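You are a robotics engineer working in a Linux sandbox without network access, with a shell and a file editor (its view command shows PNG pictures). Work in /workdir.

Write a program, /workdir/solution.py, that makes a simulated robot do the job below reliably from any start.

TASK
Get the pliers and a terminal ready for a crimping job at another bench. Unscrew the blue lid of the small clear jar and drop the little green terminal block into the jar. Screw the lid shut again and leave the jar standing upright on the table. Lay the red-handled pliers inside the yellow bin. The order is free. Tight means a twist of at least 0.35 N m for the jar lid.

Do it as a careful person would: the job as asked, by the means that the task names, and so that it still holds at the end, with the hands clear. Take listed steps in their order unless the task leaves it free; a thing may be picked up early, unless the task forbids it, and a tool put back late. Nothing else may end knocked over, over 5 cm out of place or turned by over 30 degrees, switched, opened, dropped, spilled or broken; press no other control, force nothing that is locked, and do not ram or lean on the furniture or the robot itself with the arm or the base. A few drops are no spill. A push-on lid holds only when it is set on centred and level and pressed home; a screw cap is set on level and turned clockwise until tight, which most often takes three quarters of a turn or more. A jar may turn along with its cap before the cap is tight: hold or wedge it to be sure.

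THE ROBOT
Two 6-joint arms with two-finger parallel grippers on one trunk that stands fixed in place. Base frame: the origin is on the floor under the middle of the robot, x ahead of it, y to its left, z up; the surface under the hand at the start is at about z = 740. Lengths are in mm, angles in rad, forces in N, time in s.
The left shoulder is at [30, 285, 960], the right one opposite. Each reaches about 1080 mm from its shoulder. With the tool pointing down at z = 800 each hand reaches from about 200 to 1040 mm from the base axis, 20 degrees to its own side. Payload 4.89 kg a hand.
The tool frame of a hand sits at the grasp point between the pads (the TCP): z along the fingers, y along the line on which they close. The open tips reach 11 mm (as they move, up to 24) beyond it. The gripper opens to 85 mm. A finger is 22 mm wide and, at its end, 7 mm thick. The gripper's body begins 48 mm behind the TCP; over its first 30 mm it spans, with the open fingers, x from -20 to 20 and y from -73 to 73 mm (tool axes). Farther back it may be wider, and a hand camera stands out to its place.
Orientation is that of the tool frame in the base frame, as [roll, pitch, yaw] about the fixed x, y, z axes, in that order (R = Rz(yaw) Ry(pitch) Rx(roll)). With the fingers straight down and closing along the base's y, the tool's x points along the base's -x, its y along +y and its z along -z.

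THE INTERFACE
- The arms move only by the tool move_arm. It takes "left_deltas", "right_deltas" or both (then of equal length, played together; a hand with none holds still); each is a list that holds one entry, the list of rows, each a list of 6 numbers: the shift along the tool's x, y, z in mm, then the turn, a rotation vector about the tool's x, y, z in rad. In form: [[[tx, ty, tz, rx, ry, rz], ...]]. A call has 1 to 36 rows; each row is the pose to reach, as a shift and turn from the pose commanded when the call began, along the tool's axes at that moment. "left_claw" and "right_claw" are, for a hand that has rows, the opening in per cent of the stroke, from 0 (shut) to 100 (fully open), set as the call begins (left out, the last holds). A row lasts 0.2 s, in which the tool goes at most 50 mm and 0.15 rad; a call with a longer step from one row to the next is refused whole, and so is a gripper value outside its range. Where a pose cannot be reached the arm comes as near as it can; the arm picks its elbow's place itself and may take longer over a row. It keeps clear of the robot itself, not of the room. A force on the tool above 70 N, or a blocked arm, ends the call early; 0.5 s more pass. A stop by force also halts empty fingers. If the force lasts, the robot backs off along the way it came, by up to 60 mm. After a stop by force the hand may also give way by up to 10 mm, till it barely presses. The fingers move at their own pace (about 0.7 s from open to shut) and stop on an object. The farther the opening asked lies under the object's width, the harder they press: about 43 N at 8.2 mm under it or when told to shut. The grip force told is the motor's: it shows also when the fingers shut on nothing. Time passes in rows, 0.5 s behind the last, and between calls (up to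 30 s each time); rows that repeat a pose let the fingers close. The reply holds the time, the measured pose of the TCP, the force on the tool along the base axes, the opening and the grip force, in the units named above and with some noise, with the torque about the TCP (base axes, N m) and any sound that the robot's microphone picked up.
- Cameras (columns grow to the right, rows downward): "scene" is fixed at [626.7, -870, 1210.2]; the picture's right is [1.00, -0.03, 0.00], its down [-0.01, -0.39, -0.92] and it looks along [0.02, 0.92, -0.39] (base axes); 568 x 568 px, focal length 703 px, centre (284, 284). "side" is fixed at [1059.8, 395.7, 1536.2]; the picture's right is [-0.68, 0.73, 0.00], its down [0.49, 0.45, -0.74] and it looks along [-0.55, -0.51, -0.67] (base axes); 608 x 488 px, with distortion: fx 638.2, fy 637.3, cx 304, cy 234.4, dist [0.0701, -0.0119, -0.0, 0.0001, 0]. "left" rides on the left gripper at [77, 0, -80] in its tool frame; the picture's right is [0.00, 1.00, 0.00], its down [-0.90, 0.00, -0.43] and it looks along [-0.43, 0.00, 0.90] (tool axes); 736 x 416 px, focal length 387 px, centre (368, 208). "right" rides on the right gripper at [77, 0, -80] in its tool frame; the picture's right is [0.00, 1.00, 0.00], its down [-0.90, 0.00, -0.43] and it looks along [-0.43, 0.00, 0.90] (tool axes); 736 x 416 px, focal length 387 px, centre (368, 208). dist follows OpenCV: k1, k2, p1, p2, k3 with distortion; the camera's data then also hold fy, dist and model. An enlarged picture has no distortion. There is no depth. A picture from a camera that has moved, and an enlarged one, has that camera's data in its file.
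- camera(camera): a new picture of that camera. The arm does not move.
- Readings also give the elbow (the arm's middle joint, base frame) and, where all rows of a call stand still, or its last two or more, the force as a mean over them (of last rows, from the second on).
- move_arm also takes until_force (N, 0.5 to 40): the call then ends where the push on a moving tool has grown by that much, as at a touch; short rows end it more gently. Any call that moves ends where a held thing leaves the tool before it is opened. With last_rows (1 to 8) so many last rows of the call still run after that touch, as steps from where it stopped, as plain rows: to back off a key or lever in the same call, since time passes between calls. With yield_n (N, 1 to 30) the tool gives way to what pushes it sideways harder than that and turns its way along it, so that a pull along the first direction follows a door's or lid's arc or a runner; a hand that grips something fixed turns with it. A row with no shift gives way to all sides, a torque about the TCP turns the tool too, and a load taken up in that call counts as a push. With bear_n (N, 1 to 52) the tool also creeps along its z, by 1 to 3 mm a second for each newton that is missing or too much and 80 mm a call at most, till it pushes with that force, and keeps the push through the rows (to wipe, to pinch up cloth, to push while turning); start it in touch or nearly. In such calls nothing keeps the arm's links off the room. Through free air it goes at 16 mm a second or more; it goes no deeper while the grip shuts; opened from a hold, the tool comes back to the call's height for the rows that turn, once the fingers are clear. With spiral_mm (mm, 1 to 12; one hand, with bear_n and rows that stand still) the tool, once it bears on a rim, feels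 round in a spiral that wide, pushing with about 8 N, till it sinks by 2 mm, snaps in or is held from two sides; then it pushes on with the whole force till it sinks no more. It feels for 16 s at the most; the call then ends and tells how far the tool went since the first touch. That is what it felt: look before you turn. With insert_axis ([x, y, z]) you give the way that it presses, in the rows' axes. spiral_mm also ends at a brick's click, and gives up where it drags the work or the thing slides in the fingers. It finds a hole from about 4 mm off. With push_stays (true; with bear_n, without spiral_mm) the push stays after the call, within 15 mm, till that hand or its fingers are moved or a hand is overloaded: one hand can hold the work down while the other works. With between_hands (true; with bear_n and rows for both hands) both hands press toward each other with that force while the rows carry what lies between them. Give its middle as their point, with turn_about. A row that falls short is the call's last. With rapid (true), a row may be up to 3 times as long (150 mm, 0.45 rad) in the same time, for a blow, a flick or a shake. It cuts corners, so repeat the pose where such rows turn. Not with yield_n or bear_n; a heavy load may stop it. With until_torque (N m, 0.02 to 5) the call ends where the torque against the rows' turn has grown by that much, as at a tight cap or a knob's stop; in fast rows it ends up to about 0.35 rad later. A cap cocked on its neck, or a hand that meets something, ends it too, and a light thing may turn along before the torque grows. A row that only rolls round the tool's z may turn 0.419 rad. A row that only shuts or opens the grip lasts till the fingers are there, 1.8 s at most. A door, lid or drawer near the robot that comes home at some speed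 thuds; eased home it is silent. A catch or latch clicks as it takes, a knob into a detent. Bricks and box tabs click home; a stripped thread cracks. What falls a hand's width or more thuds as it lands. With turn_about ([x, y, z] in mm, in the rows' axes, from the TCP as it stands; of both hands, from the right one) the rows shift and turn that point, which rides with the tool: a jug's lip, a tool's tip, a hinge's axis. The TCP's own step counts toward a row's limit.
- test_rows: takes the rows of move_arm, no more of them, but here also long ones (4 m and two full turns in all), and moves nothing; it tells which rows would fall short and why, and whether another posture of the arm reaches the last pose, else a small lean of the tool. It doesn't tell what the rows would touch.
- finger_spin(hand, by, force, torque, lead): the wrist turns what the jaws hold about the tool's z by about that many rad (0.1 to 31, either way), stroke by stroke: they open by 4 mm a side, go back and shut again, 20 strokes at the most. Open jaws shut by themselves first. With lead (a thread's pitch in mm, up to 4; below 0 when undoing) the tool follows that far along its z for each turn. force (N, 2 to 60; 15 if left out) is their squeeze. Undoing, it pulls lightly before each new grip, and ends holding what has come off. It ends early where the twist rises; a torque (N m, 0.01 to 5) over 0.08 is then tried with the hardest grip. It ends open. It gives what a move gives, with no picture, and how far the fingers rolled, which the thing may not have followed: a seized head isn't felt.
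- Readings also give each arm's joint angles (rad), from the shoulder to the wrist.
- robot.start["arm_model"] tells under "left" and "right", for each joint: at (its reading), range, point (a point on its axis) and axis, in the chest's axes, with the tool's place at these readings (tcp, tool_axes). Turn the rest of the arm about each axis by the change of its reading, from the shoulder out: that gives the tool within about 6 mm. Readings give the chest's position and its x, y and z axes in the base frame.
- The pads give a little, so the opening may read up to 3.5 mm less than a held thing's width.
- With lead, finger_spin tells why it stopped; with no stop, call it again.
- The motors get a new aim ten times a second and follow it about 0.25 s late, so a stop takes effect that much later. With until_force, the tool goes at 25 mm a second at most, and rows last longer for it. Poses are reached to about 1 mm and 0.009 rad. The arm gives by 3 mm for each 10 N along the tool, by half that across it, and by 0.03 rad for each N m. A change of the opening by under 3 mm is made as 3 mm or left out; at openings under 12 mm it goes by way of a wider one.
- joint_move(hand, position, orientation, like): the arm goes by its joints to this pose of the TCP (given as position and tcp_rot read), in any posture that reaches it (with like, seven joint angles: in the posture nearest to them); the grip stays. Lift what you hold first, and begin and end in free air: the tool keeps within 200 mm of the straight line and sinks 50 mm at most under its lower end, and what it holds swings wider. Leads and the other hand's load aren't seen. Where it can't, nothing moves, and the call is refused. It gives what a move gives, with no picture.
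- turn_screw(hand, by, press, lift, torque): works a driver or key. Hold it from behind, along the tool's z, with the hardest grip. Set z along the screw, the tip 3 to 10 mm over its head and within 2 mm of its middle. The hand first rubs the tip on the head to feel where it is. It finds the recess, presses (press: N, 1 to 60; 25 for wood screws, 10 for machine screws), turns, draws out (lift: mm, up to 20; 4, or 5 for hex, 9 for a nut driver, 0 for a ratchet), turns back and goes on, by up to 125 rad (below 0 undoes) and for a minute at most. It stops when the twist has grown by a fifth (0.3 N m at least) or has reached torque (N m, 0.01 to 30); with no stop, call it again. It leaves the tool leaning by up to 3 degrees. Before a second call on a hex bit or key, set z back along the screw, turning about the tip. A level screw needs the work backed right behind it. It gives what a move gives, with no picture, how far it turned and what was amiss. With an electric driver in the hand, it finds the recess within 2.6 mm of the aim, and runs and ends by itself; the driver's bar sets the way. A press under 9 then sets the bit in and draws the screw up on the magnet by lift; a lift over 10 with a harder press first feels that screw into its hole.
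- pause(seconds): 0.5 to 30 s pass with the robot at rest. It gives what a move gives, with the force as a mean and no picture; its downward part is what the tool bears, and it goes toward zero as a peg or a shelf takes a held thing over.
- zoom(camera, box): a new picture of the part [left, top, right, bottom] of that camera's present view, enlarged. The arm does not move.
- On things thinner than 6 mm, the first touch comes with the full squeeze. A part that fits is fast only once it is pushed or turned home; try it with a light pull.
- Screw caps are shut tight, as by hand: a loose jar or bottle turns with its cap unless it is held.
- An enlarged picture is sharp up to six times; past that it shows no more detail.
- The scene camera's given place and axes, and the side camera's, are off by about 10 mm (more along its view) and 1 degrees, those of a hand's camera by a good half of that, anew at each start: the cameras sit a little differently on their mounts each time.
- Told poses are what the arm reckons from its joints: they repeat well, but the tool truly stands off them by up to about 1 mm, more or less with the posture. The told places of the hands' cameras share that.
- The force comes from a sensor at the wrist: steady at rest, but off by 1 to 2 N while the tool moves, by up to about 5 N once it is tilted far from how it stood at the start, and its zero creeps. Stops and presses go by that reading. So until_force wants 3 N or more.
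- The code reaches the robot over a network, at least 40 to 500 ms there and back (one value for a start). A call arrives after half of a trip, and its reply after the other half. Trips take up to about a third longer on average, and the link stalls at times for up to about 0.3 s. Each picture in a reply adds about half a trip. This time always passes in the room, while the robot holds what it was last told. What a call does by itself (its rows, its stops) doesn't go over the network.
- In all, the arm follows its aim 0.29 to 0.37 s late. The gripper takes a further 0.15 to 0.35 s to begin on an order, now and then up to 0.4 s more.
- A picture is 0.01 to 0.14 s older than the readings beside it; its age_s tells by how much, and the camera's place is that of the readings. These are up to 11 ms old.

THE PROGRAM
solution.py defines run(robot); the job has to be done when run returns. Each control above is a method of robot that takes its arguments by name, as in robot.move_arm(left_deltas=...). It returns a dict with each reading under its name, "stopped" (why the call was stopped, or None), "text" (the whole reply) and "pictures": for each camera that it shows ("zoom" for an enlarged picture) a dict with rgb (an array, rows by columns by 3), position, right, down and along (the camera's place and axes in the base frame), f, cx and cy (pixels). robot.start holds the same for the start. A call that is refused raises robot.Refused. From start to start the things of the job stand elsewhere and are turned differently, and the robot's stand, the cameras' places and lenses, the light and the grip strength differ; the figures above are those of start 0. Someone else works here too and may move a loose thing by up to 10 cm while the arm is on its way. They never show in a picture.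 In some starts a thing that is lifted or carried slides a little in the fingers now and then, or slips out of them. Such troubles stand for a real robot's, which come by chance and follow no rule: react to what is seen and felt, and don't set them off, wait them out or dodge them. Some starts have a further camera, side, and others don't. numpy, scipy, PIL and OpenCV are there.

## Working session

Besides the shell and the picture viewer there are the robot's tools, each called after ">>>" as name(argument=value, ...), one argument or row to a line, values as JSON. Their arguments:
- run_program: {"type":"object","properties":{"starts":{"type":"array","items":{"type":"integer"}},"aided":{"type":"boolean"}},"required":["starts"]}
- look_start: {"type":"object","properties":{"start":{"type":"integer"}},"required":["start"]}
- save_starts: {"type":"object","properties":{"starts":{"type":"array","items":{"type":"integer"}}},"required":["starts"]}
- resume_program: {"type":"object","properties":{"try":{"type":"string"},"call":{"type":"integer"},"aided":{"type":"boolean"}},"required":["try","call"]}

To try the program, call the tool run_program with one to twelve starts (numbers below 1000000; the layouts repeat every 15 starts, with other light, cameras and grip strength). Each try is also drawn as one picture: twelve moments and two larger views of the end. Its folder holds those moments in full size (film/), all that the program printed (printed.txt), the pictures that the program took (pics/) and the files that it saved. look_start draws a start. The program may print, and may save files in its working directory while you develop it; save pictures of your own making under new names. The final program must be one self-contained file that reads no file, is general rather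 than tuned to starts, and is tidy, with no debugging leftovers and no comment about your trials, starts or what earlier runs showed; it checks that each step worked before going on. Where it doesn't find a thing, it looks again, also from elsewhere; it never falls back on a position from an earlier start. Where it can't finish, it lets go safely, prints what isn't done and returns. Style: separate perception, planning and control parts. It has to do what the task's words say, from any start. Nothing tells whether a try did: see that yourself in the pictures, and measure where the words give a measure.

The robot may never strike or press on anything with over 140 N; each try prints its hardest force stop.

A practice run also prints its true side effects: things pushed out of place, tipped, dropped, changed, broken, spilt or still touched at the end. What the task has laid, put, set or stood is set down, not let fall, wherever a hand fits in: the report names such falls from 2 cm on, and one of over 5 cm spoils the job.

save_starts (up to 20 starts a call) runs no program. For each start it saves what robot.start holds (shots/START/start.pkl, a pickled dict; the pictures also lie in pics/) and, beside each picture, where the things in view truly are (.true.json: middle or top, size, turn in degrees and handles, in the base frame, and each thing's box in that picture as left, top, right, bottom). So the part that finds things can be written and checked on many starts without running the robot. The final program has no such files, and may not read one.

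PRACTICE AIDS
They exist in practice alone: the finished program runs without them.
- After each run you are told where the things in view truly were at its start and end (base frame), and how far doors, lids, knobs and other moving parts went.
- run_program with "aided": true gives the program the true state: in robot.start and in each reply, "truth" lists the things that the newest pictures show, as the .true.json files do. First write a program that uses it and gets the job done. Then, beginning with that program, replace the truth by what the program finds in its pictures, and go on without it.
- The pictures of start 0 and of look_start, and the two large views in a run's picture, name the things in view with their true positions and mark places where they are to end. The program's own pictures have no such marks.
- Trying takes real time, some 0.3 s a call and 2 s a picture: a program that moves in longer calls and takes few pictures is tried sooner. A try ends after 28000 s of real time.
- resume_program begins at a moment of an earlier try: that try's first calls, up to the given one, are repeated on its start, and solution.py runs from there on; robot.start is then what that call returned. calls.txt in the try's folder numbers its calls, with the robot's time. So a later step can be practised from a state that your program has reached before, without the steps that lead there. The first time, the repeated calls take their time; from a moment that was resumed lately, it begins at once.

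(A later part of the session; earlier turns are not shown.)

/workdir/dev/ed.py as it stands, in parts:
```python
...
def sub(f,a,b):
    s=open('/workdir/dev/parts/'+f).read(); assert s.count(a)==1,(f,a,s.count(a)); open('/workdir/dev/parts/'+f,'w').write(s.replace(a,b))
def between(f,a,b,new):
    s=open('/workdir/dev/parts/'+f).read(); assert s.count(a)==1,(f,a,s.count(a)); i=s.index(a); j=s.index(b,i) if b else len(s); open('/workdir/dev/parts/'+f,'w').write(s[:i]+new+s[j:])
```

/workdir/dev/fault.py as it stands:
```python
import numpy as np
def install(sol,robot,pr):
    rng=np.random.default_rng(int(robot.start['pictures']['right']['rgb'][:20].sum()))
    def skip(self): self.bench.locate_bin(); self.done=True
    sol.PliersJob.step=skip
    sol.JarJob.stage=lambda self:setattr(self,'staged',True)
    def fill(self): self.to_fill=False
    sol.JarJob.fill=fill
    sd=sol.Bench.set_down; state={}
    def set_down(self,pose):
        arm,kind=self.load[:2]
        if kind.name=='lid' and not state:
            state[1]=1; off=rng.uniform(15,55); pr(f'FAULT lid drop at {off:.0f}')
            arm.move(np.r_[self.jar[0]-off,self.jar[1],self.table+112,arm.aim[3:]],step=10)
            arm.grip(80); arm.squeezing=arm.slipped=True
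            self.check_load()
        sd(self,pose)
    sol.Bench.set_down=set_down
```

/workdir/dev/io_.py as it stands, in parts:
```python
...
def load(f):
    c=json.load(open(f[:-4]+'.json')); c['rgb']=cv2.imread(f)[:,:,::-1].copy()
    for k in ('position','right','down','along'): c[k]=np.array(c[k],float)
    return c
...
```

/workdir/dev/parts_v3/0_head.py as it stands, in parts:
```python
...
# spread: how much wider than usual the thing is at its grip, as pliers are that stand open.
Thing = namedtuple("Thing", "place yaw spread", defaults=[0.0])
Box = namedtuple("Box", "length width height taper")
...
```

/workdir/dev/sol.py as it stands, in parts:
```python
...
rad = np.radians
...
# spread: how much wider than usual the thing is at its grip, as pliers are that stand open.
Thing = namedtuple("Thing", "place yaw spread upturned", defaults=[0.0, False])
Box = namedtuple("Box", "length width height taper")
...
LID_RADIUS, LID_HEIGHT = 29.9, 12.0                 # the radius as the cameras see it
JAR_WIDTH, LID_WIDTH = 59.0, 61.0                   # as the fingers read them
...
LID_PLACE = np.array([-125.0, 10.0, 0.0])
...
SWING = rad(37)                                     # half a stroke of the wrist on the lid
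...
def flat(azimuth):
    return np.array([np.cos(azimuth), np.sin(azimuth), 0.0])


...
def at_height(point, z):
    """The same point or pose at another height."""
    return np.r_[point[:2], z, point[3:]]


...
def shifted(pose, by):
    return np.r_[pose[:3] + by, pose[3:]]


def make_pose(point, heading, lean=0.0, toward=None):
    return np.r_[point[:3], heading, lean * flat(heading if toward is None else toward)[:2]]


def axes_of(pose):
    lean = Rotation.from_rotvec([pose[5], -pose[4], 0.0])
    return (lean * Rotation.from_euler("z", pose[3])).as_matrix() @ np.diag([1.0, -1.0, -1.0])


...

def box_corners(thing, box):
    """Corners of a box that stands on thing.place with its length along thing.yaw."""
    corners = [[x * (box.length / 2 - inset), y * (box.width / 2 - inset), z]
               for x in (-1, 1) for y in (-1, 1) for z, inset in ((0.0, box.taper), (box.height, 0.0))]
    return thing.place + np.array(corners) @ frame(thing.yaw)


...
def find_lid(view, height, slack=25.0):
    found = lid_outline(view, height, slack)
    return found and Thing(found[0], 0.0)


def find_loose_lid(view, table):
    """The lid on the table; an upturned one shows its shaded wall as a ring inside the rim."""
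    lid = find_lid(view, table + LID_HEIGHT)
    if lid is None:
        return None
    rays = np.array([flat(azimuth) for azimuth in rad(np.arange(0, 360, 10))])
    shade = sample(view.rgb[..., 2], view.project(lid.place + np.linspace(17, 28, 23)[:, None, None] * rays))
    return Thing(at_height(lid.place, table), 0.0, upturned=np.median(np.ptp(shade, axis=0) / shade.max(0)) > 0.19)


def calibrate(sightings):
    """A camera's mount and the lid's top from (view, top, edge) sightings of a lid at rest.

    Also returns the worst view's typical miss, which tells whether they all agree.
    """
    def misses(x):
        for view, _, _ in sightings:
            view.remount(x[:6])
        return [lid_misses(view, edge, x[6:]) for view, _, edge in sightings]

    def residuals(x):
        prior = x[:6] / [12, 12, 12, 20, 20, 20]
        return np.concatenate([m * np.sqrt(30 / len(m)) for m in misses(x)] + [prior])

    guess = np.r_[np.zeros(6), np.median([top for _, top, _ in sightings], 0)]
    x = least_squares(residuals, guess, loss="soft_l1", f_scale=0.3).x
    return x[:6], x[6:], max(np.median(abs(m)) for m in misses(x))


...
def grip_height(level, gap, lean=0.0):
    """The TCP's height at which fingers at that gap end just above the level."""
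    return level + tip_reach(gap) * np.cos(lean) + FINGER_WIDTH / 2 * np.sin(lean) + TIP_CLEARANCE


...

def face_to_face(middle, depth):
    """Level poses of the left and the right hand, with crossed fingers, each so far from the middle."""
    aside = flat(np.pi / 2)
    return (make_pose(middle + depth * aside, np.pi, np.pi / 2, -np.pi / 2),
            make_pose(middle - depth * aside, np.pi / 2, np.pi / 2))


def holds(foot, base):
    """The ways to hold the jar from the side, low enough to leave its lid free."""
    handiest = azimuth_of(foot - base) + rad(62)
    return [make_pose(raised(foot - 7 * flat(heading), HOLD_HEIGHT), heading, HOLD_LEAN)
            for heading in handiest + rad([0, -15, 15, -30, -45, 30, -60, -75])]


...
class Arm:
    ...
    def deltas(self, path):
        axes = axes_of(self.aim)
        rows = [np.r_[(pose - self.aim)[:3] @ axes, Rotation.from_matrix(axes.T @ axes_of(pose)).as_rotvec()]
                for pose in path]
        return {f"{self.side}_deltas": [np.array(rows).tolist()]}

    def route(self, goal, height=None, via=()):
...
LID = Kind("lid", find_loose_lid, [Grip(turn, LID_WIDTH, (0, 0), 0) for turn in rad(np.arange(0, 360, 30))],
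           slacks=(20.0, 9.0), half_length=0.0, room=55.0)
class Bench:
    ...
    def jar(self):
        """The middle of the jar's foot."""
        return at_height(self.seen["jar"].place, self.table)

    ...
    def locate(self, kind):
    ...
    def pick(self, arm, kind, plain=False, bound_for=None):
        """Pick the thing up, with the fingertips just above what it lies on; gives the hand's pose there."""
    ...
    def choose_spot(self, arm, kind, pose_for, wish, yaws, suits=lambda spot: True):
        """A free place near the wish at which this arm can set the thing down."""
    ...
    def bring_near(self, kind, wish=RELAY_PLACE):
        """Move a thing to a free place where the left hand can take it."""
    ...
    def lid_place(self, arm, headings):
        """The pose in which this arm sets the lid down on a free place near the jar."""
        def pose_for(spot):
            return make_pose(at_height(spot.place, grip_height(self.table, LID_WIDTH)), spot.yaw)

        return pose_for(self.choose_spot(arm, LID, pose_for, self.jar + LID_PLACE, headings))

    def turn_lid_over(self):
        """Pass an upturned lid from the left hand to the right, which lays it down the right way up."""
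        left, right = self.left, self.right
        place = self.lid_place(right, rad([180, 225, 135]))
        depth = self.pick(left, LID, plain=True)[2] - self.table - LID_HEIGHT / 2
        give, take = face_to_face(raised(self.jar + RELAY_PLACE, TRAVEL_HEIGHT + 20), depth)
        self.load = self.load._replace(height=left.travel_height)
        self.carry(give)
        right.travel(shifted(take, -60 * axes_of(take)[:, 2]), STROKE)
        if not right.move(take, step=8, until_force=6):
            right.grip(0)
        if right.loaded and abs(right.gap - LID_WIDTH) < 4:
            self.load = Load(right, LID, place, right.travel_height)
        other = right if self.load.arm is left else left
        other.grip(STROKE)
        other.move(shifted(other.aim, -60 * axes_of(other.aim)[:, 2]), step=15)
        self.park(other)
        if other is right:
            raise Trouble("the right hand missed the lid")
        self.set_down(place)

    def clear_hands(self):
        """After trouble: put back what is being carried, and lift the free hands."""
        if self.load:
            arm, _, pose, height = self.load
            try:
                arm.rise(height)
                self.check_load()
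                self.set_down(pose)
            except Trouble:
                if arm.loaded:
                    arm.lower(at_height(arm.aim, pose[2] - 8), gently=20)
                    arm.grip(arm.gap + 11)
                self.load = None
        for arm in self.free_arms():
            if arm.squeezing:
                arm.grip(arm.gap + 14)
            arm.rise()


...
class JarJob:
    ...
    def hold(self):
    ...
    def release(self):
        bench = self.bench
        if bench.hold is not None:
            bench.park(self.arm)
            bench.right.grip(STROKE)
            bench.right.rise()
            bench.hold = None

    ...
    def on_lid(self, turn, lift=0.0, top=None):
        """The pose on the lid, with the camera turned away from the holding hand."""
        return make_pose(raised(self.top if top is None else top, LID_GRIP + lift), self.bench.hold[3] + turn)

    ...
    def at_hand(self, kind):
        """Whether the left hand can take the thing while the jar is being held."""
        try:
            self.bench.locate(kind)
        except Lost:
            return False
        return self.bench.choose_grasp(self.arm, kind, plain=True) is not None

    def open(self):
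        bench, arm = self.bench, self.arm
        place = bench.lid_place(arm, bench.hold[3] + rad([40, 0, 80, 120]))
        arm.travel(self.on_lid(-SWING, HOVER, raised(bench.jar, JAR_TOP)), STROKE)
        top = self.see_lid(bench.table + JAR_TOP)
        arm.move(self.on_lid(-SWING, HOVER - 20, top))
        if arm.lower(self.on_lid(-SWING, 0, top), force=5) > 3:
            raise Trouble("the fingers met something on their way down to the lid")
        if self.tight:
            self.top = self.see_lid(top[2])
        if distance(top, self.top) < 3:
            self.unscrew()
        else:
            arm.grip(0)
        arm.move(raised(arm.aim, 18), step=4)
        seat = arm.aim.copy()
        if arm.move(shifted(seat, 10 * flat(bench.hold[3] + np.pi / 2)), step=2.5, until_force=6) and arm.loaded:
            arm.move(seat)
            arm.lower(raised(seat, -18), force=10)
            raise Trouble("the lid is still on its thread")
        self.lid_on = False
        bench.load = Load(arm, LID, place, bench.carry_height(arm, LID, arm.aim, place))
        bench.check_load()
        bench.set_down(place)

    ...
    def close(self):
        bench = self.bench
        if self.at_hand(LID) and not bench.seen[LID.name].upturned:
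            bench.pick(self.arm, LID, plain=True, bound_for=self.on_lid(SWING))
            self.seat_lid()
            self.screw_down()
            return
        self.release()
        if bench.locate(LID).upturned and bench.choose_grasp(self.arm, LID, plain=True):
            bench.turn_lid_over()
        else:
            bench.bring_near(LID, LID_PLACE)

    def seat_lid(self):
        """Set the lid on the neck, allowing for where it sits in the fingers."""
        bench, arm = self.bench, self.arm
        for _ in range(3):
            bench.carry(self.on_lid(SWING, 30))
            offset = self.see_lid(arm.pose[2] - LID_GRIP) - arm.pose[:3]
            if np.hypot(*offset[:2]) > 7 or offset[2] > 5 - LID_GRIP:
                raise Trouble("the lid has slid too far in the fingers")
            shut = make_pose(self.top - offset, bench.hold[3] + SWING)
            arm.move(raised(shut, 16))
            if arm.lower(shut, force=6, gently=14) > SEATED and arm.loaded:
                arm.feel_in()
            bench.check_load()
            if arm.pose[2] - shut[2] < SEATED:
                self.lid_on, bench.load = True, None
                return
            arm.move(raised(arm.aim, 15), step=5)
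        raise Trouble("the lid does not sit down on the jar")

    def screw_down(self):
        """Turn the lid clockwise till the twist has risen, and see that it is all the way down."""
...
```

```bash
cd /workdir/dev && cat ed.py build.sh && python3 - <<'EOF'
from ed import *
sub(G,'''def box_corners(thing, box):''','''def continued(turn, last):
    """The rotation vector, counted on past the half turn where that keeps it near the last one."""
    other_way = turn * (1 - 2 * np.pi / max(np.linalg.norm(turn), 1e-9))
    return min(turn, other_way, key=lambda way: np.linalg.norm(way - last))


def box_corners(thing, box):''')
sub(C,'''        axes = axes_of(self.aim)
        rows = [np.r_[(pose - self.aim)[:3] @ axes, Rotation.from_matrix(axes.T @ axes_of(pose)).as_rotvec()]
                for pose in path]
        return {f"{self.side}_deltas": [np.array(rows).tolist()]}
''','''        axes, turn, rows = axes_of(self.aim), np.zeros(3), []
        for pose in path:
            turn = continued(Rotation.from_matrix(axes.T @ axes_of(pose)).as_rotvec(), turn)
            rows.append(np.r_[(pose - self.aim)[:3] @ axes, turn].tolist())
        return {f"{self.side}_deltas": [rows]}
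''')
EOF
./build.sh; python3 - <<'EOF'
import pickle,glob,numpy as np
d=pickle.load(open(sorted(glob.glob('/workdir/shots/*/start.pkl'))[0],'rb'))
m=d['arm_model']['left']
for k,v in m.items(): print(k,np.round(v,3).tolist() if not isinstance(v,str) else v)
EOF
```

```text
H,G,P,L,C,T='0_head.py','1_geometry.py','2_perception.py','3_planning.py','4_control.py','5_task.py'
def sub(f,a,b):
    s=open('/workdir/dev/parts/'+f).read(); assert s.count(a)==1,(f,a,s.count(a)); open('/workdir/dev/parts/'+f,'w').write(s.replace(a,b))
def between(f,a,b,new):
    s=open('/workdir/dev/parts/'+f).read(); assert s.count(a)==1,(f,a,s.count(a)); i=s.index(a); j=s.index(b,i) if b else len(s); open('/workdir/dev/parts/'+f,'w').write(s[:i]+new+s[j:])
#!/bin/sh
cat /workdir/dev/parts/[0-9]_*.py > /workdir/dev/sol.py
at [0.219, 0.051, 0.0, 1.589, 1.64, 1.571, 0.218]
range [[-2.967, 2.967], [-1.658, 1.955], [0.0, 0.0], [0.035, 2.862], [-1.152, 4.765], [-2.967, 2.967], [-3.054, 3.054]]
point [[60.0, 420.0, 0.0], [30.0, 285.3, 0.0], [30.0, 285.3, 0.0], [79.9, 408.4, 424.4], [461.6, 323.4, 397.3], [433.9, 199.4, 397.3], [531.6, 177.7, 297.3]]
axis [[0.0, 0.0, -1.0], [0.218, 0.976, 0.0], [0.0, 0.0, 0.0], [0.218, 0.976, 0.0], [-0.218, -0.976, 0.0], [0.976, -0.218, 0.0], [-0.0, -0.0, 1.0]]Traceback (most recent call last):
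  File "<stdin>", line 4, in <module>
    return _wrapfunc(a, 'round', decimals=decimals, out=out)
    return _wrapit(obj, method, *args, **kwds)
    result = getattr(arr, method)(*args, **kwds)
numpy._core._exceptions._UFuncOutputCastingError: Cannot cast ufunc 'multiply' output from dtype('float64') to dtype('bool') with casting rule 'same_kind'
```

```bash
cd /workdir/dev && cat > kin.py <<'EOF'
import pickle,glob,numpy as np
from sol import *
d=pickle.load(open(sorted(glob.glob('/workdir/shots/*/start.pkl'))[0],'rb'))
def fk(side,q):
    m=d['arm_model'][side]; P=np.array(m['point'],float); A=np.array(m['axis'],float); tcp=np.array(m['tcp'],float); ax=np.array(m['tool_axes'],float).T
    for i in range(7):
        R=Rotation.from_rotvec(A[i]*(q[i]-m['at'][i])).as_matrix(); o=P[i].copy()
        P[i+1:]=(P[i+1:]-o)@R.T+o; A[i+1:]=A[i+1:]@R.T; tcp=R@(tcp-o)+o; ax=R@ax
    return P+[0,0,960],tcp+[0,0,960],ax
def ik(side,pose,q):
    def f(x):
        _,t,a=fk(side,np.insert(x,2,0)); return np.r_[t-pose[:3],300*Rotation.from_matrix(a.T@axes_of(pose)).as_rotvec()]
    r=least_squares(f,np.delete(q,2)); return np.insert(r.x,2,0),r.cost
def track(side,poses,show=True):
    q=np.array(d['arm_model'][side]['at']); last=None
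    for p in poses:
        for s in (np.linspace(last,p,12) if last is not None else [p]): q,c=ik(side,s,q)
        last=p; P,_,_=fk(side,q)
        if show: print(side,p[:3].round(),np.degrees(p[3:]).round(),'q',q.round(2),'elbow',P[3].round(),'w1',P[4].round(),'w2',P[5].round(),round(c,2))
if __name__=='__main__':
    for mid in ([468,-60,950],[468,-60,1070],[520,0,1070],[600,-50,1070]):
        g,t=face_to_face(np.array(mid,float),14)
        track('left',[make_pose([484,73,930],rad(150)),g,shifted(g,[0,60,0])])
        track('right',[make_pose([430,-540,1100],rad(180)),shifted(t,[0,-60,0]),t])
EOF
python3 kin.py
```

```text
left [484.  73. 930.] [150.  -0.   0.] q [ 0.44  0.23  0.    1.89  2.11  1.57 -0.08] elbow [ 143.  373. 1374.] w1 [ 447.  231. 1172.] w2 [ 393.  116. 1172.] 0.0
left [468. -46. 950.] [180.   0. -90.] q [0.21 0.9  0.   1.95 4.42 0.21 1.57] elbow [ 383.  344. 1225.] w1 [495. 320. 850.] w2 [468. 196. 850.] 0.0
left [468.  14. 950.] [180.   0. -90.] q [0.07 0.88 0.   2.03 4.48 0.07 1.57] elbow [ 386.  389. 1231.] w1 [477. 383. 850.] w2 [468. 256. 850.] 0.0
right [ 430. -540. 1100.] [180.  -0.   0.] q [-0.67 -0.3   0.    1.93  1.63  1.57 -0.67] elbow [ -35. -337. 1366.] w1 [ 273. -578. 1342.] w2 [ 351. -478. 1342.] 0.0
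right [ 468. -134.  950.] [90.  0. 90.] q [-0.23  0.35  0.    2.13  0.91  0.23  0.  ] elbow [ 204. -446. 1359.] w1 [ 440. -500. 1050.] w2 [ 468. -376. 1050.] 0.0
right [468. -74. 950.] [90.  0. 90.] q [-0.07  0.37  0.    2.1   0.9   0.07  0.  ] elbow [ 214. -424. 1356.] w1 [ 458. -443. 1050.] w2 [ 468. -316. 1050.] 0.0
left [484.  73. 930.] [150.  -0.   0.] q [ 0.44  0.23  0.    1.89  2.11  1.57 -0.08] elbow [ 143.  373. 1374.] w1 [ 447.  231. 1172.] w2 [ 393.  116. 1172.] 0.0
left [ 468.  -46. 1070.] [180.   0. -90.] q [0.21 0.62 0.   1.99 4.18 0.21 1.57] elbow [ 299.  362. 1307.] w1 [495. 320. 970.] w2 [468. 196. 970.] 0.0
left [ 468.   14. 1070.] [180.   0. -90.] q [0.07 0.58 0.   2.07 4.22 0.07 1.57] elbow [ 292.  396. 1315.] w1 [477. 383. 970.] w2 [468. 256. 970.] 0.0
right [ 430. -540. 1100.] [180.  -0.   0.] q [-0.67 -0.3   0.    1.93  1.63  1.57 -0.67] elbow [ -35. -337. 1366.] w1 [ 273. -578. 1342.] w2 [ 351. -478. 1342.] 0.0
right [ 468. -134. 1070.] [90.  0. 90.] q [-0.23  0.14  0.    2.    0.57  0.23  0.  ] elbow [ 118. -426. 1381.] w1 [ 440. -500. 1170.] w2 [ 468. -376. 1170.] 0.0
right [ 468.  -74. 1070.] [90.  0. 90.] q [-0.07  0.16  0.    1.97  0.57  0.07  0.  ] elbow [ 128. -418. 1380.] w1 [ 458. -443. 1170.] w2 [ 468. -316. 1170.] 0.0
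left [484.  73. 930.] [150.  -0.   0.] q [ 0.44  0.23  0.    1.89  2.11  1.57 -0.08] elbow [ 143.  373. 1374.] w1 [ 447.  231. 1172.] w2 [ 393.  116. 1172.] 0.0
left [ 520.   14. 1070.] [180.   0. -90.] q [0.06 0.65 0.   1.92 4.14 0.06 1.57] elbow [ 316.  397. 1299.] w1 [528. 383. 970.] w2 [520. 256. 970.] 0.0
left [ 520.   74. 1070.] [180.   0. -90.] q [-0.07  0.62  0.    1.97  4.16 -0.07  1.57] elbow [ 308.  429. 1305.] w1 [511. 443. 970.] w2 [520. 316. 970.] 0.0
right [ 430. -540. 1100.] [180.  -0.   0.] q [-0.67 -0.3   0.    1.93  1.63  1.57 -0.67] elbow [ -35. -337. 1366.] w1 [ 273. -578. 1342.] w2 [ 351. -478. 1342.] 0.0
right [ 520.  -74. 1070.] [90.  0. 90.] q [-0.07  0.27  0.    1.83  0.53  0.07  0.  ] elbow [ 175. -421. 1369.] w1 [ 511. -443. 1170.] w2 [ 520. -316. 1170.] 0.0
right [ 520.  -14. 1070.] [90.  0. 90.] q [ 0.06  0.31  0.    1.78  0.52 -0.06 -0.  ] elbow [ 189. -405. 1365.] w1 [ 528. -383. 1170.] w2 [ 520. -256. 1170.] 0.0
left [484.  73. 930.] [150.  -0.   0.] q [ 0.44  0.23  0.    1.89  2.11  1.57 -0.08] elbow [ 143.  373. 1374.] w1 [ 447.  231. 1172.] w2 [ 393.  116. 1172.] 0.0
left [ 600.  -36. 1070.] [180.   0. -90.] q [0.14 0.79 0.   1.62 3.97 0.14 1.57] elbow [ 357.  370. 1260.] w1 [618. 332. 970.] w2 [600. 206. 970.] 0.0
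left [ 600.   24. 1070.] [180.   0. -90.] q [0.04 0.76 0.   1.68 4.01 0.04 1.57] elbow [ 351.  402. 1269.] w1 [605. 393. 970.] w2 [600. 266. 970.] 0.0
right [ 430. -540. 1100.] [180.  -0.   0.] q [-0.67 -0.3   0.    1.93  1.63  1.57 -0.67] elbow [ -35. -337. 1366.] w1 [ 273. -578. 1342.] w2 [ 351. -478. 1342.] 0.0
right [ 600. -124. 1070.] [90.  0. 90.] q [-0.15  0.43  0.    1.61  0.47  0.15  0.  ] elbow [ 235. -439. 1347.] w1 [ 581. -492. 1170.] w2 [ 600. -366. 1170.] 0.0
right [ 600.  -64. 1070.] [90.  0. 90.] q [-0.04  0.45  0.    1.58  0.46  0.04  0.  ] elbow [ 244. -420. 1343.] w1 [ 595. -433. 1170.] w2 [ 600. -306. 1170.] 0.0
```

```bash
cd /workdir/dev && python3 - <<'EOF'
from kin import *
for az in rad([60,50]):
  for mid in ([430,-160,980],[560,-10,980],[520,-100,980]):
    mid=np.array(mid,float); a=flat(az)
    g=make_pose(mid+14*a,az+np.pi/2,np.pi/2,az+np.pi); t=make_pose(mid-14*a,az,np.pi/2)
    print(np.degrees(az),mid)
    track('left',[make_pose([484,73,930],rad(150)),g,shifted(g,60*a)][0:3])
    track('right',[make_pose([430,-540,1100],rad(180)),shifted(t,-60*a),t])
EOF
python3 - <<'EOF'
import glob,json
S=set()
for f in sorted(glob.glob('/workdir/shots/*/pics/*scene.true.json')):
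    for t in json.load(open(f))['things']:
        if t['name']=='parts jar': S.add(tuple(round(v,-1) for v in t['centre'][:2]))
print(sorted(S))
EOF
```

```text
59.99999999999999 [ 430. -160.  980.]
left [484.  73. 930.] [150.  -0.   0.] q [ 0.44  0.23  0.    1.89  2.11  1.57 -0.08] elbow [ 143.  373. 1374.] w1 [ 447.  231. 1172.] w2 [ 393.  116. 1172.] 0.0
left [ 437. -148.  980.] [150. -45. -78.] q [ 0.4   0.68  0.    1.46  0.57  0.12 -1.57] elbow [ 304.  308. 1290.] w1 [ 608.  179. 1080.] w2 [ 558.   62. 1080.] 0.0
left [467. -96. 980.] [150. -45. -78.] q [ 0.3   0.68  0.    1.47  0.57  0.22 -1.57] elbow [ 311.  334. 1292.] w1 [ 626.  235. 1080.] w2 [ 588.  114. 1080.] 0.0
right [ 430. -540. 1100.] [180.  -0.   0.] q [-0.67 -0.3   0.    1.93  1.63  1.57 -0.67] elbow [ -35. -337. 1366.] w1 [ 273. -578. 1342.] w2 [ 351. -478. 1342.] 0.0
right [ 393. -224.  980.] [60. 45. 78.] q [-0.75 -0.22  0.    2.64  0.85  0.22  0.  ] elbow [  -4. -351. 1374.] w1 [ 186. -527. 1080.] w2 [ 272. -434. 1080.] 0.0
right [ 423. -172.  980.] [60. 45. 78.] q [-0.42 -0.1   0.    2.56  0.88 -0.1  -0.  ] elbow [  23. -396. 1383.] w1 [ 250. -498. 1080.] w2 [ 302. -382. 1080.] 0.0
59.99999999999999 [560. -10. 980.]
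left [484.  73. 930.] [150.  -0.   0.] q [ 0.44  0.23  0.    1.89  2.11  1.57 -0.08] elbow [ 143.  373. 1374.] w1 [ 447.  231. 1172.] w2 [ 393.  116. 1172.] 0.0
left [567.   2. 980.] [150. -45. -78.] q [ 0.12  0.78  0.    1.27  0.48  0.41 -1.57] elbow [ 357.  378. 1261.] w1 [ 703.  338. 1080.] w2 [ 688.  212. 1080.] 0.0
left [597.  54. 980.] [150. -45. -78.] q [ 0.03  0.82  0.    1.2   0.45  0.49 -1.57] elbow [ 370.  403. 1251.] w1 [ 722.  391. 1080.] w2 [ 718.  264. 1080.] 0.0
right [ 430. -540. 1100.] [180.  -0.   0.] q [-0.67 -0.3   0.    1.93  1.63  1.57 -0.67] elbow [ -35. -337. 1366.] w1 [ 273. -578. 1342.] w2 [ 351. -478. 1342.] 0.0
right [523. -74. 980.] [60. 45. 78.] q [0.01 0.76 0.   2.25 4.58 0.53 3.14] elbow [ 352. -411. 1269.] w1 [ 403. -411.  880.] w2 [ 402. -284.  880.] 0.0
right [553. -22. 980.] [60. 45. 78.] q [0.14 0.79 0.   2.11 4.47 0.66 3.14] elbow [ 356. -371. 1261.] w1 [ 450. -358.  880.] w2 [ 432. -232.  880.] 0.0
59.99999999999999 [ 520. -100.  980.]
left [484.  73. 930.] [150.  -0.   0.] q [ 0.44  0.23  0.    1.89  2.11  1.57 -0.08] elbow [ 143.  373. 1374.] w1 [ 447.  231. 1172.] w2 [ 393.  116. 1172.] 0.0
left [527. -88. 980.] [150. -45. -78.] q [ 0.26  0.78  0.    1.28  0.48  0.26 -1.57] elbow [ 346.  335. 1262.] w1 [ 681.  244. 1080.] w2 [ 648.  122. 1080.] 0.0
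left [557. -36. 980.] [150. -45. -78.] q [ 0.18  0.79  0.    1.25  0.47  0.35 -1.57] elbow [ 357.  360. 1258.] w1 [ 700.  299. 1080.] w2 [ 678.  174. 1080.] 0.0
right [ 430. -540. 1100.] [180.  -0.   0.] q [-0.67 -0.3   0.    1.93  1.63  1.57 -0.67] elbow [ -35. -337. 1366.] w1 [ 273. -578. 1342.] w2 [ 351. -478. 1342.] 0.0
right [ 483. -164.  980.] [60. 45. 78.] q [-0.3   0.75  0.    2.43  4.75  0.22  3.14] elbow [ 338. -499. 1272.] w1 [ 324. -495.  880.] w2 [ 362. -374.  880.] 0.0
right [ 513. -112.  980.] [60. 45. 78.] q [-0.11  0.75  0.    2.32  4.64  0.41  3.14] elbow [ 349. -445. 1271.] w1 [ 378. -448.  880.] w2 [ 392. -322.  880.] 0.0
50.0 [ 430. -160.  980.]
left [484.  73. 930.] [150.  -0.   0.] q [ 0.44  0.23  0.    1.89  2.11  1.57 -0.08] elbow [ 143.  373. 1374.] w1 [ 447.  231. 1172.] w2 [ 393.  116. 1172.] 0.0
left [ 439. -149.  980.] [140. -58. -69.] q [ 0.42  0.78  0.    1.28  0.49  0.28 -1.57] elbow [ 329.  293. 1263.] w1 [ 646.  152. 1080.] w2 [ 595.   36. 1080.] 0.0
left [ 478. -103.  980.] [140. -58. -69.] q [ 0.33  0.79  0.    1.25  0.47  0.37 -1.57] elbow [ 344.  315. 1258.] w1 [ 674.  202. 1080.] w2 [ 633.   82. 1080.] 0.0
right [ 430. -540. 1100.] [180.  -0.   0.] q [-0.67 -0.3   0.    1.93  1.63  1.57 -0.67] elbow [ -35. -337. 1366.] w1 [ 273. -578. 1342.] w2 [ 351. -478. 1342.] 0.0
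right [ 382. -217.  980.] [50. 58. 69.] q [-0.82 -0.48  0.    2.76  0.72  0.12  0.  ] elbow [ -68. -273. 1338.] w1 [ 134. -489. 1080.] w2 [ 227. -402. 1080.] 0.0
right [ 421. -171.  980.] [50. 58. 69.] q [-0.37 -0.21  0.    2.64  0.85 -0.33 -0.  ] elbow [ -21. -381. 1375.] w1 [ 219. -475. 1080.] w2 [ 265. -356. 1080.] 0.0
50.0 [560. -10. 980.]
left [484.  73. 930.] [150.  -0.   0.] q [ 0.44  0.23  0.    1.89  2.11  1.57 -0.08] elbow [ 143.  373. 1374.] w1 [ 447.  231. 1172.] w2 [ 393.  116. 1172.] 0.0
left [569.   1. 980.] [140. -58. -69.] q [ 0.15  0.89  0.    1.07  0.39  0.55 -1.57] elbow [ 385.  365. 1229.] w1 [ 743.  312. 1080.] w2 [ 725.  186. 1080.] 0.0
left [608.  47. 980.] [140. -58. -69.] q [ 0.08  0.95  0.    0.96  0.33  0.62 -1.57] elbow [ 403.  387. 1208.] w1 [ 773.  359. 1080.] w2 [ 763.  232. 1080.] 0.0
right [ 430. -540. 1100.] [180.  -0.   0.] q [-0.67 -0.3   0.    1.93  1.63  1.57 -0.67] elbow [ -35. -337. 1366.] w1 [ 273. -578. 1342.] w2 [ 351. -478. 1342.] 0.0
right [512. -67. 980.] [50. 58. 69.] q [0.11 0.75 0.   2.33 4.65 0.81 3.14] elbow [ 347. -381. 1271.] w1 [ 371. -378.  880.] w2 [ 357. -252.  880.] 0.0
right [551. -21. 980.] [50. 58. 69.] q [0.22 0.77 0.   2.17 4.51 0.92 3.14] elbow [ 348. -347. 1264.] w1 [ 424. -330.  880.] w2 [ 395. -206.  880.] 0.0
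50.0 [ 520. -100.  980.]
left [484.  73. 930.] [150.  -0.   0.] q [ 0.44  0.23  0.    1.89  2.11  1.57 -0.08] elbow [ 143.  373. 1374.] w1 [ 447.  231. 1172.] w2 [ 393.  116. 1172.] 0.0
left [529. -89. 980.] [140. -58. -69.] q [ 0.29  0.88  0.    1.08  0.39  0.41 -1.57] elbow [ 373.  320. 1230.] w1 [ 721.  218. 1080.] w2 [ 685.   96. 1080.] 0.0
left [568. -43. 980.] [140. -58. -69.] q [ 0.21  0.92  0.    1.    0.36  0.49 -1.57] elbow [ 390.  343. 1216.] w1 [ 750.  266. 1080.] w2 [ 723.  142. 1080.] 0.0
right [ 430. -540. 1100.] [180.  -0.   0.] q [-0.67 -0.3   0.    1.93  1.63  1.57 -0.67] elbow [ -35. -337. 1366.] w1 [ 273. -578. 1342.] w2 [ 351. -478. 1342.] 0.0
right [ 472. -157.  980.] [50. 58. 69.] q [-0.23  0.76  0.    2.54  4.87  0.47  3.14] elbow [ 347. -480. 1267.] w1 [ 288. -466.  880.] w2 [ 317. -342.  880.] 0.0
right [ 511. -111.  980.] [50. 58. 69.] q [-0.03  0.75  0.    2.39  4.71  0.66  3.14] elbow [ 349. -423. 1272.] w1 [ 351. -423.  880.] w2 [ 355. -296.  880.] 0.0
[(600.0, -50.0), (600.0, 50.0), (650.0, -50.0), (650.0, 0.0), (650.0, 50.0), (700.0, 0.0), (700.0, 50.0)]
```

```bash
cd /workdir/dev && cp -r parts parts_v4 && mv fault.py fault_lid2.py && python3 - <<'EOF'
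from ed import *
sub(H,'''Thing = namedtuple("Thing", "place yaw spread upturned", defaults=[0.0, False])''','''Thing = namedtuple("Thing", "place yaw spread", defaults=[0.0])''')
between(P,'def find_loose_lid(view, table):','def calibrate(sightings):','''def find_loose_lid(view, table):
    lid = find_lid(view, table + LID_HEIGHT)
    return lid and Thing(at_height(lid.place, table), 0.0)


''')
between(L,'def face_to_face(middle, depth):','def holds(foot, base):','')
between(T,'    def turn_lid_over(self):','    def clear_hands(self):','')
between(T,'''        if self.at_hand(LID) and not bench.seen[LID.name].upturned:''','    def seat_lid(self):','''        if not self.at_hand(LID):
            self.release()
            bench.bring_near(LID, LID_PLACE)
            return
        bench.pick(self.arm, LID, plain=True, bound_for=self.on_lid(SWING))
        self.seat_lid()
        self.screw_down()

''')
EOF
./build.sh; grep -n "def close" -A14 parts_v3/5_task.py; grep -n "lid_place" sol.py; diff <(cat parts_v3/*.py) sol.py | wc -l; cat rep.py
```

```text
568:    def close(self):
569-        if self.take(LID, bound_for=self.on_lid(SWING)):
570-            self.seat_lid()
571-            self.screw_down()
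572-
573-    def seat_lid(self):
574-        """Set the lid on the neck, allowing for where it sits in the fingers."""
575-        bench, arm = self.bench, self.arm
576-        for _ in range(3):
577-            bench.carry(self.on_lid(SWING, 30))
578-            offset = self.see_lid(arm.pose[2] - LID_GRIP) - arm.pose[:3]
579-            if np.hypot(*offset[:2]) > 7 or offset[2] > 5 - LID_GRIP:
580-                raise Trouble("the lid has slid too far in the fingers")
581-            shut = make_pose(self.top - offset, bench.hold[3] + SWING)
582-            arm.move(raised(shut, 16))
1142:    def lid_place(self, arm, headings):
1347:        place = bench.lid_place(arm, bench.hold[3] + rad([40, 0, 80, 120]))
276
import re,sys,glob
for d in sorted(glob.glob(f'/workdir/runs/{sys.argv[1]}_start*')):
    L=open(d+'/log.txt').read().split('\n'); out=[]; t0=None
    for i,l in enumerate(L):
        m=re.search(r't=([\d.]+) \[([^]]*)\]',l)
        if m and 'pick>grip' in l and '0.0}' in l: t0=float(m.group(1)); p0=m.group(2)
        if '>>> Trouble' in l:
            j=max(k for k in range(i) if ' t=' in L[k]); m=re.search(r't=([\d.]+) \[([^]]*)\]',L[j])
            s=f"   {L[j].split()[0]} {L[j].split()[1]} {l.strip()[13:60]}"
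            if "slipped" in l and t0:
                name='pliers' if 'pliers' in l else 'terminal' if 'terminal' in l else 'jar lid'
                nxt=next((x.strip() for x in L[j:] if '* '+name in x),'')
                s+=f" {float(m.group(1))-t0:.1f}s [{p0}]->[{m.group(2)}] {nxt[2:]}"
            out.append(re.sub(r'\.\d\b(?=[],])','',s))
    tw=[re.search(r'T=\[[^]]*, ([-\d.]+)\]',l).group(1) for l in L if 'build_twist' in l]
    sp=sum('feel_in' in l for l in L)
    fm=max(max(abs(float(x)) for x in re.search(r'F=\[([^]]*)\]',l).group(1).split(',')) for l in L if 'F=[' in l)
    print(d.split('/')[-1],'twist',tw[-1:],'spirals',sp,'Fmax',fm,'NOT DONE' if any('NOT DONE' in l for l in L) else '')
    for o in out: print(o)
```

```bash
cd /workdir/dev && python3 - <<'EOF'
from ed import *
sub(T,'''            self.release()
            bench.bring_near(LID, LID_PLACE)
''','''            self.release()
            bench.locate(LID)
            bench.bring_near(LID, LID_PLACE)
''')
between(T,'    def lid_place(self, arm, headings):','    def clear_hands(self):','')
sub(T,'''    def open(self):
        bench, arm = self.bench, self.arm
        place = bench.lid_place(arm, bench.hold[3] + rad([40, 0, 80, 120]))
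''','''    def lid_place(self):
        """The pose that sets the lid down on a free place near the jar."""
        bench = self.bench

        def pose_for(spot):
            return make_pose(at_height(spot.place, grip_height(bench.table, LID_WIDTH)), spot.yaw)

        headings = bench.hold[3] + rad([40, 0, 80, 120])
        return pose_for(bench.choose_spot(self.arm, LID, pose_for, bench.jar + LID_PLACE, headings))

    def open(self):
        bench, arm, place = self.bench, self.arm, self.lid_place()
''')
EOF
./build.sh; python3 -m pyflakes sol.py 2>&1 | head; for r in 011 012 016 022 023 024 026 027; do python3 rep.py $r 2>/dev/null | grep -E "slipped" | sed "s/^/$r/" | cut -c1-190; done; ls /workdir/runs | cut -c1-3 | uniq -c | tr '\n' ' '
```

```text
python3.13: No module named pyflakes
011   179 take>pick>rise the terminal block slipped out of the fingers. 2.5s [519, -110, 766]->[519, -110, 930] 
011   87 bring_near>pick>rise the pliers slipped out of the fingers. 2.3s [900, -105, 762]->[900, -105, 866] 
011   252 bring_near>set_down>lower the terminal block slipped out of the fingers. 11.1s [894, -19, 766]->[567, -60, 828] 
011   337 take>pick>rise the terminal block slipped out of the fingers. 1.6s [570, -59, 765]->[570, -59, 838] 
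012   95 carry>travel>command the pliers slipped out of the fingers. 4.1s [815, -220, 763]->[733, -70, 930] 
012   164 carry>travel>command the terminal block slipped out of the fingers. 5.8s [715, -95, 766]->[526, -61, 930] 
012   183 pick>rise>command the terminal block slipped out of the fingers. 2.1s [555, -67, 766]->[554, -66, 908] 
012   280 carry>travel>command the terminal block slipped out of the fingers. 3.9s [470, -59, 765]->[517, -18, 929] 
012   298 pick>rise>command the terminal block slipped out of the fingers. 1.9s [491, -43, 765]->[491, -43, 878] 
012   80 pick>rise>command the pliers slipped out of the fingers. 2.0s [697, -303, 762]->[696, -303, 895] 
012   91 set_down>lower>command the pliers slipped out of the fingers. 9.9s [899, -104, 762]->[570, -64, 884] 
016   117 set_down>carry>travel the terminal block slipped out of the fingers. 4.4s [753, -161, 766]->[539, -113, 852] 
016   137 bring_near>pick>rise the terminal block slipped out of the fingers. 2.0s [593, -126, 766]->[592, -127, 852] 
016   86 line_up>carry>travel the pliers slipped out of the fingers. 4.4s [523, -297, 763]->[482, -161, 931] 
016   114 step>pick>rise the pliers slipped out of the fingers. 2.3s [488, -303, 763]->[488, -303, 926] 
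016   171 set_down>carry>travel the terminal block slipped out of the fingers. 4.4s [688, -204, 766]->[508, -168, 852] 
016   193 set_down>carry>travel the terminal block slipped out of the fingers. 4.1s [573, -182, 766]->[469, -159, 852] 
022   81 step>pick>rise the pliers slipped out of the fingers. 2.2s [862, -175, 763]->[862, -176, 895] pliers [859, -169, 748] -180.0 1
022   146 set_down>carry>travel the terminal block slipped out of the fingers. 4.6s [857, -89, 765]->[781, -95, 850] terminal block [844, -48, 744] -37.0 90
023   138 take>pick>rise the terminal block slipped out of the fingers. 1.5s [521, -160, 765]->[521, -160, 838] terminal block [520, -161, 745] -90.0 0
023   182 step>fill the terminal block slipped out of the fingers. 5.7s [443, -115, 766]->[609, -62, 852] terminal block [564, -27, 744] -172.0 90
023   142 step>fill the terminal block slipped out of the fingers. 6.4s [519, -158, 765]->[629, -65, 851] terminal block [625, -71, 798] 131.0 37
023   294 step>fill the terminal block slipped out of the fingers. 6.3s [517, -158, 765]->[603, -87, 850] terminal block [593, -93, 807] -56.0 89
023   144 step>fill the terminal block slipped out of the fingers. 5.9s [570, -57, 765]->[660, 18, 850] terminal block [632, 66, 744] 124.0 90
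023   145 step>fill the terminal block slipped out of the fingers. 5.9s [468, -62, 766]->[558, 15, 852] terminal block [574, 105, 744] 129.0 90
023   145 step>fill the terminal block slipped out of the fingers. 5.8s [520, -110, 765]->[619, -25, 852] terminal block [517, -5, 756] 26.0 90
023   140 step>fill the terminal block slipped out of the fingers. 5.8s [518, -110, 765]->[622, -24, 851] terminal block [577, 65, 748] -69.0 90
023   80 set_down>carry>travel the terminal block slipped out of the fingers. 5.4s [741, -113, 765]->[544, -110, 852] terminal block [584, -109, 745] 61.0 0
023   164 step>fill the terminal block slipped out of the fingers. 5.7s [519, -110, 765]->[612, -32, 851] terminal block [531, 54, 748] -60.0 90
023   144 step>fill the terminal block slipped out of the fingers. 6.4s [471, -60, 765]->[580, 34, 851] terminal block [504, -8, 745] -152.0 180
023   168 step>fill the terminal block slipped out of the fingers. 6.1s [504, -7, 765]->[578, 37, 851] terminal block [523, 28, 744] -159.0 90
024   143 step>fill the terminal block slipped out of the fingers. 5.5s [520, -163, 766]->[617, -78, 852] terminal block [571, -27, 745] -141.0 0
024   199 step>fill the terminal block slipped out of the fingers. 5.5s [572, -26, 766]->[620, -40, 852] terminal block [586, -86, 744] 50.0 90
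024   144 step>fill the terminal block slipped out of the fingers. 5.8s [519, -111, 765]->[619, -25, 852] terminal block [613, 4, 748] -36.0 90
024   147 step>fill the terminal block slipped out of the fingers. 6.7s [519, -112, 765]->[621, -24, 851] terminal block [549, -87, 745] 103.0 0
024   171 step>fill the terminal block slipped out of the fingers. 5.5s [548, -86, 764]->[617, -27, 851] terminal block [559, 149, 744] 52.0 90
024   141 step>fill the terminal block slipped out of the fingers. 5.7s [519, -109, 766]->[611, -32, 851] terminal block [533, 55, 744] 87.0 90
024   147 step>fill the terminal block slipped out of the fingers. 6.2s [521, -61, 765]->[629, 31, 852] terminal block [621, 32, 798] -50.0 18
024   316 step>fill the terminal block slipped out of the fingers. 6.1s [521, -61, 765]->[624, 28, 851] terminal block [618, 34, 796] 129.0 19
024   80 set_down>carry>travel the terminal block slipped out of the fingers. 3.2s [717, -95, 765]->[645, -82, 851] terminal block [680, -90, 745] -158.0 0
024   166 step>fill the terminal block slipped out of the fingers. 5.3s [519, -61, 765]->[622, 25, 851] terminal block [564, -42, 744] 85.0 90
024   190 step>fill the terminal block slipped out of the fingers. 4.6s [562, -42, 764]->[607, 5, 851] terminal block [602, 0, 807] 73.0 81
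024   146 step>fill the terminal block slipped out of the fingers. 5.3s [570, -110, 766]->[651, -40, 851] terminal block [629, -95, 744] -165.0 90
024   318 step>fill the terminal block slipped out of the fingers. 5.5s [571, -109, 766]->[673, -22, 851] terminal block [633, 25, 744] 89.0 90
024   146 step>fill the terminal block slipped out of the fingers. 6.6s [471, -161, 765]->[570, -76, 851] terminal block [508, 95, 744] 120.0 90
024   174 step>fill the terminal block slipped out of the fingers. 6.3s [506, 94, 765]->[573, -10, 851] terminal block [570, -5, 744] 138.0 90
026   191 fill>pick>rise the terminal block slipped out of the fingers. 1.9s [520, -108, 766]->[520, -108, 852] terminal block [520, -110, 745] 89.0 0
026   83 step>pick>rise the pliers slipped out of the fingers. 1.7s [812, -224, 762]->[812, -224, 860] pliers [804, -222, 748] -92.0 1
026   116 step>pick>rise the pliers slipped out of the fingers. 1.8s [811, -231, 762]->[811, -231, 866] pliers [801, -228, 748] -92.0 1
027   81 step>pick>rise the pliers slipped out of the fingers. 2.6s [813, -320, 763]->[812, -320, 930] pliers [832, -360, 757] -84.0 19
027   217 open>set_down>lower the lid slipped out of the fingers. 104.0s [724, -17, 764]->[524, 9, 798] jar lid [536, 17, 746] -65.0 0
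      1 002       1 003       1 004       1 005       1 006       4 007       1 008       1 009       1 010       3 011       6 012      10 016       6 017      12 018       1 019      12 020       6 021      12 022       8 023       8 024       6 025      12 026      12 027       2 028       1 029       1 030 
```

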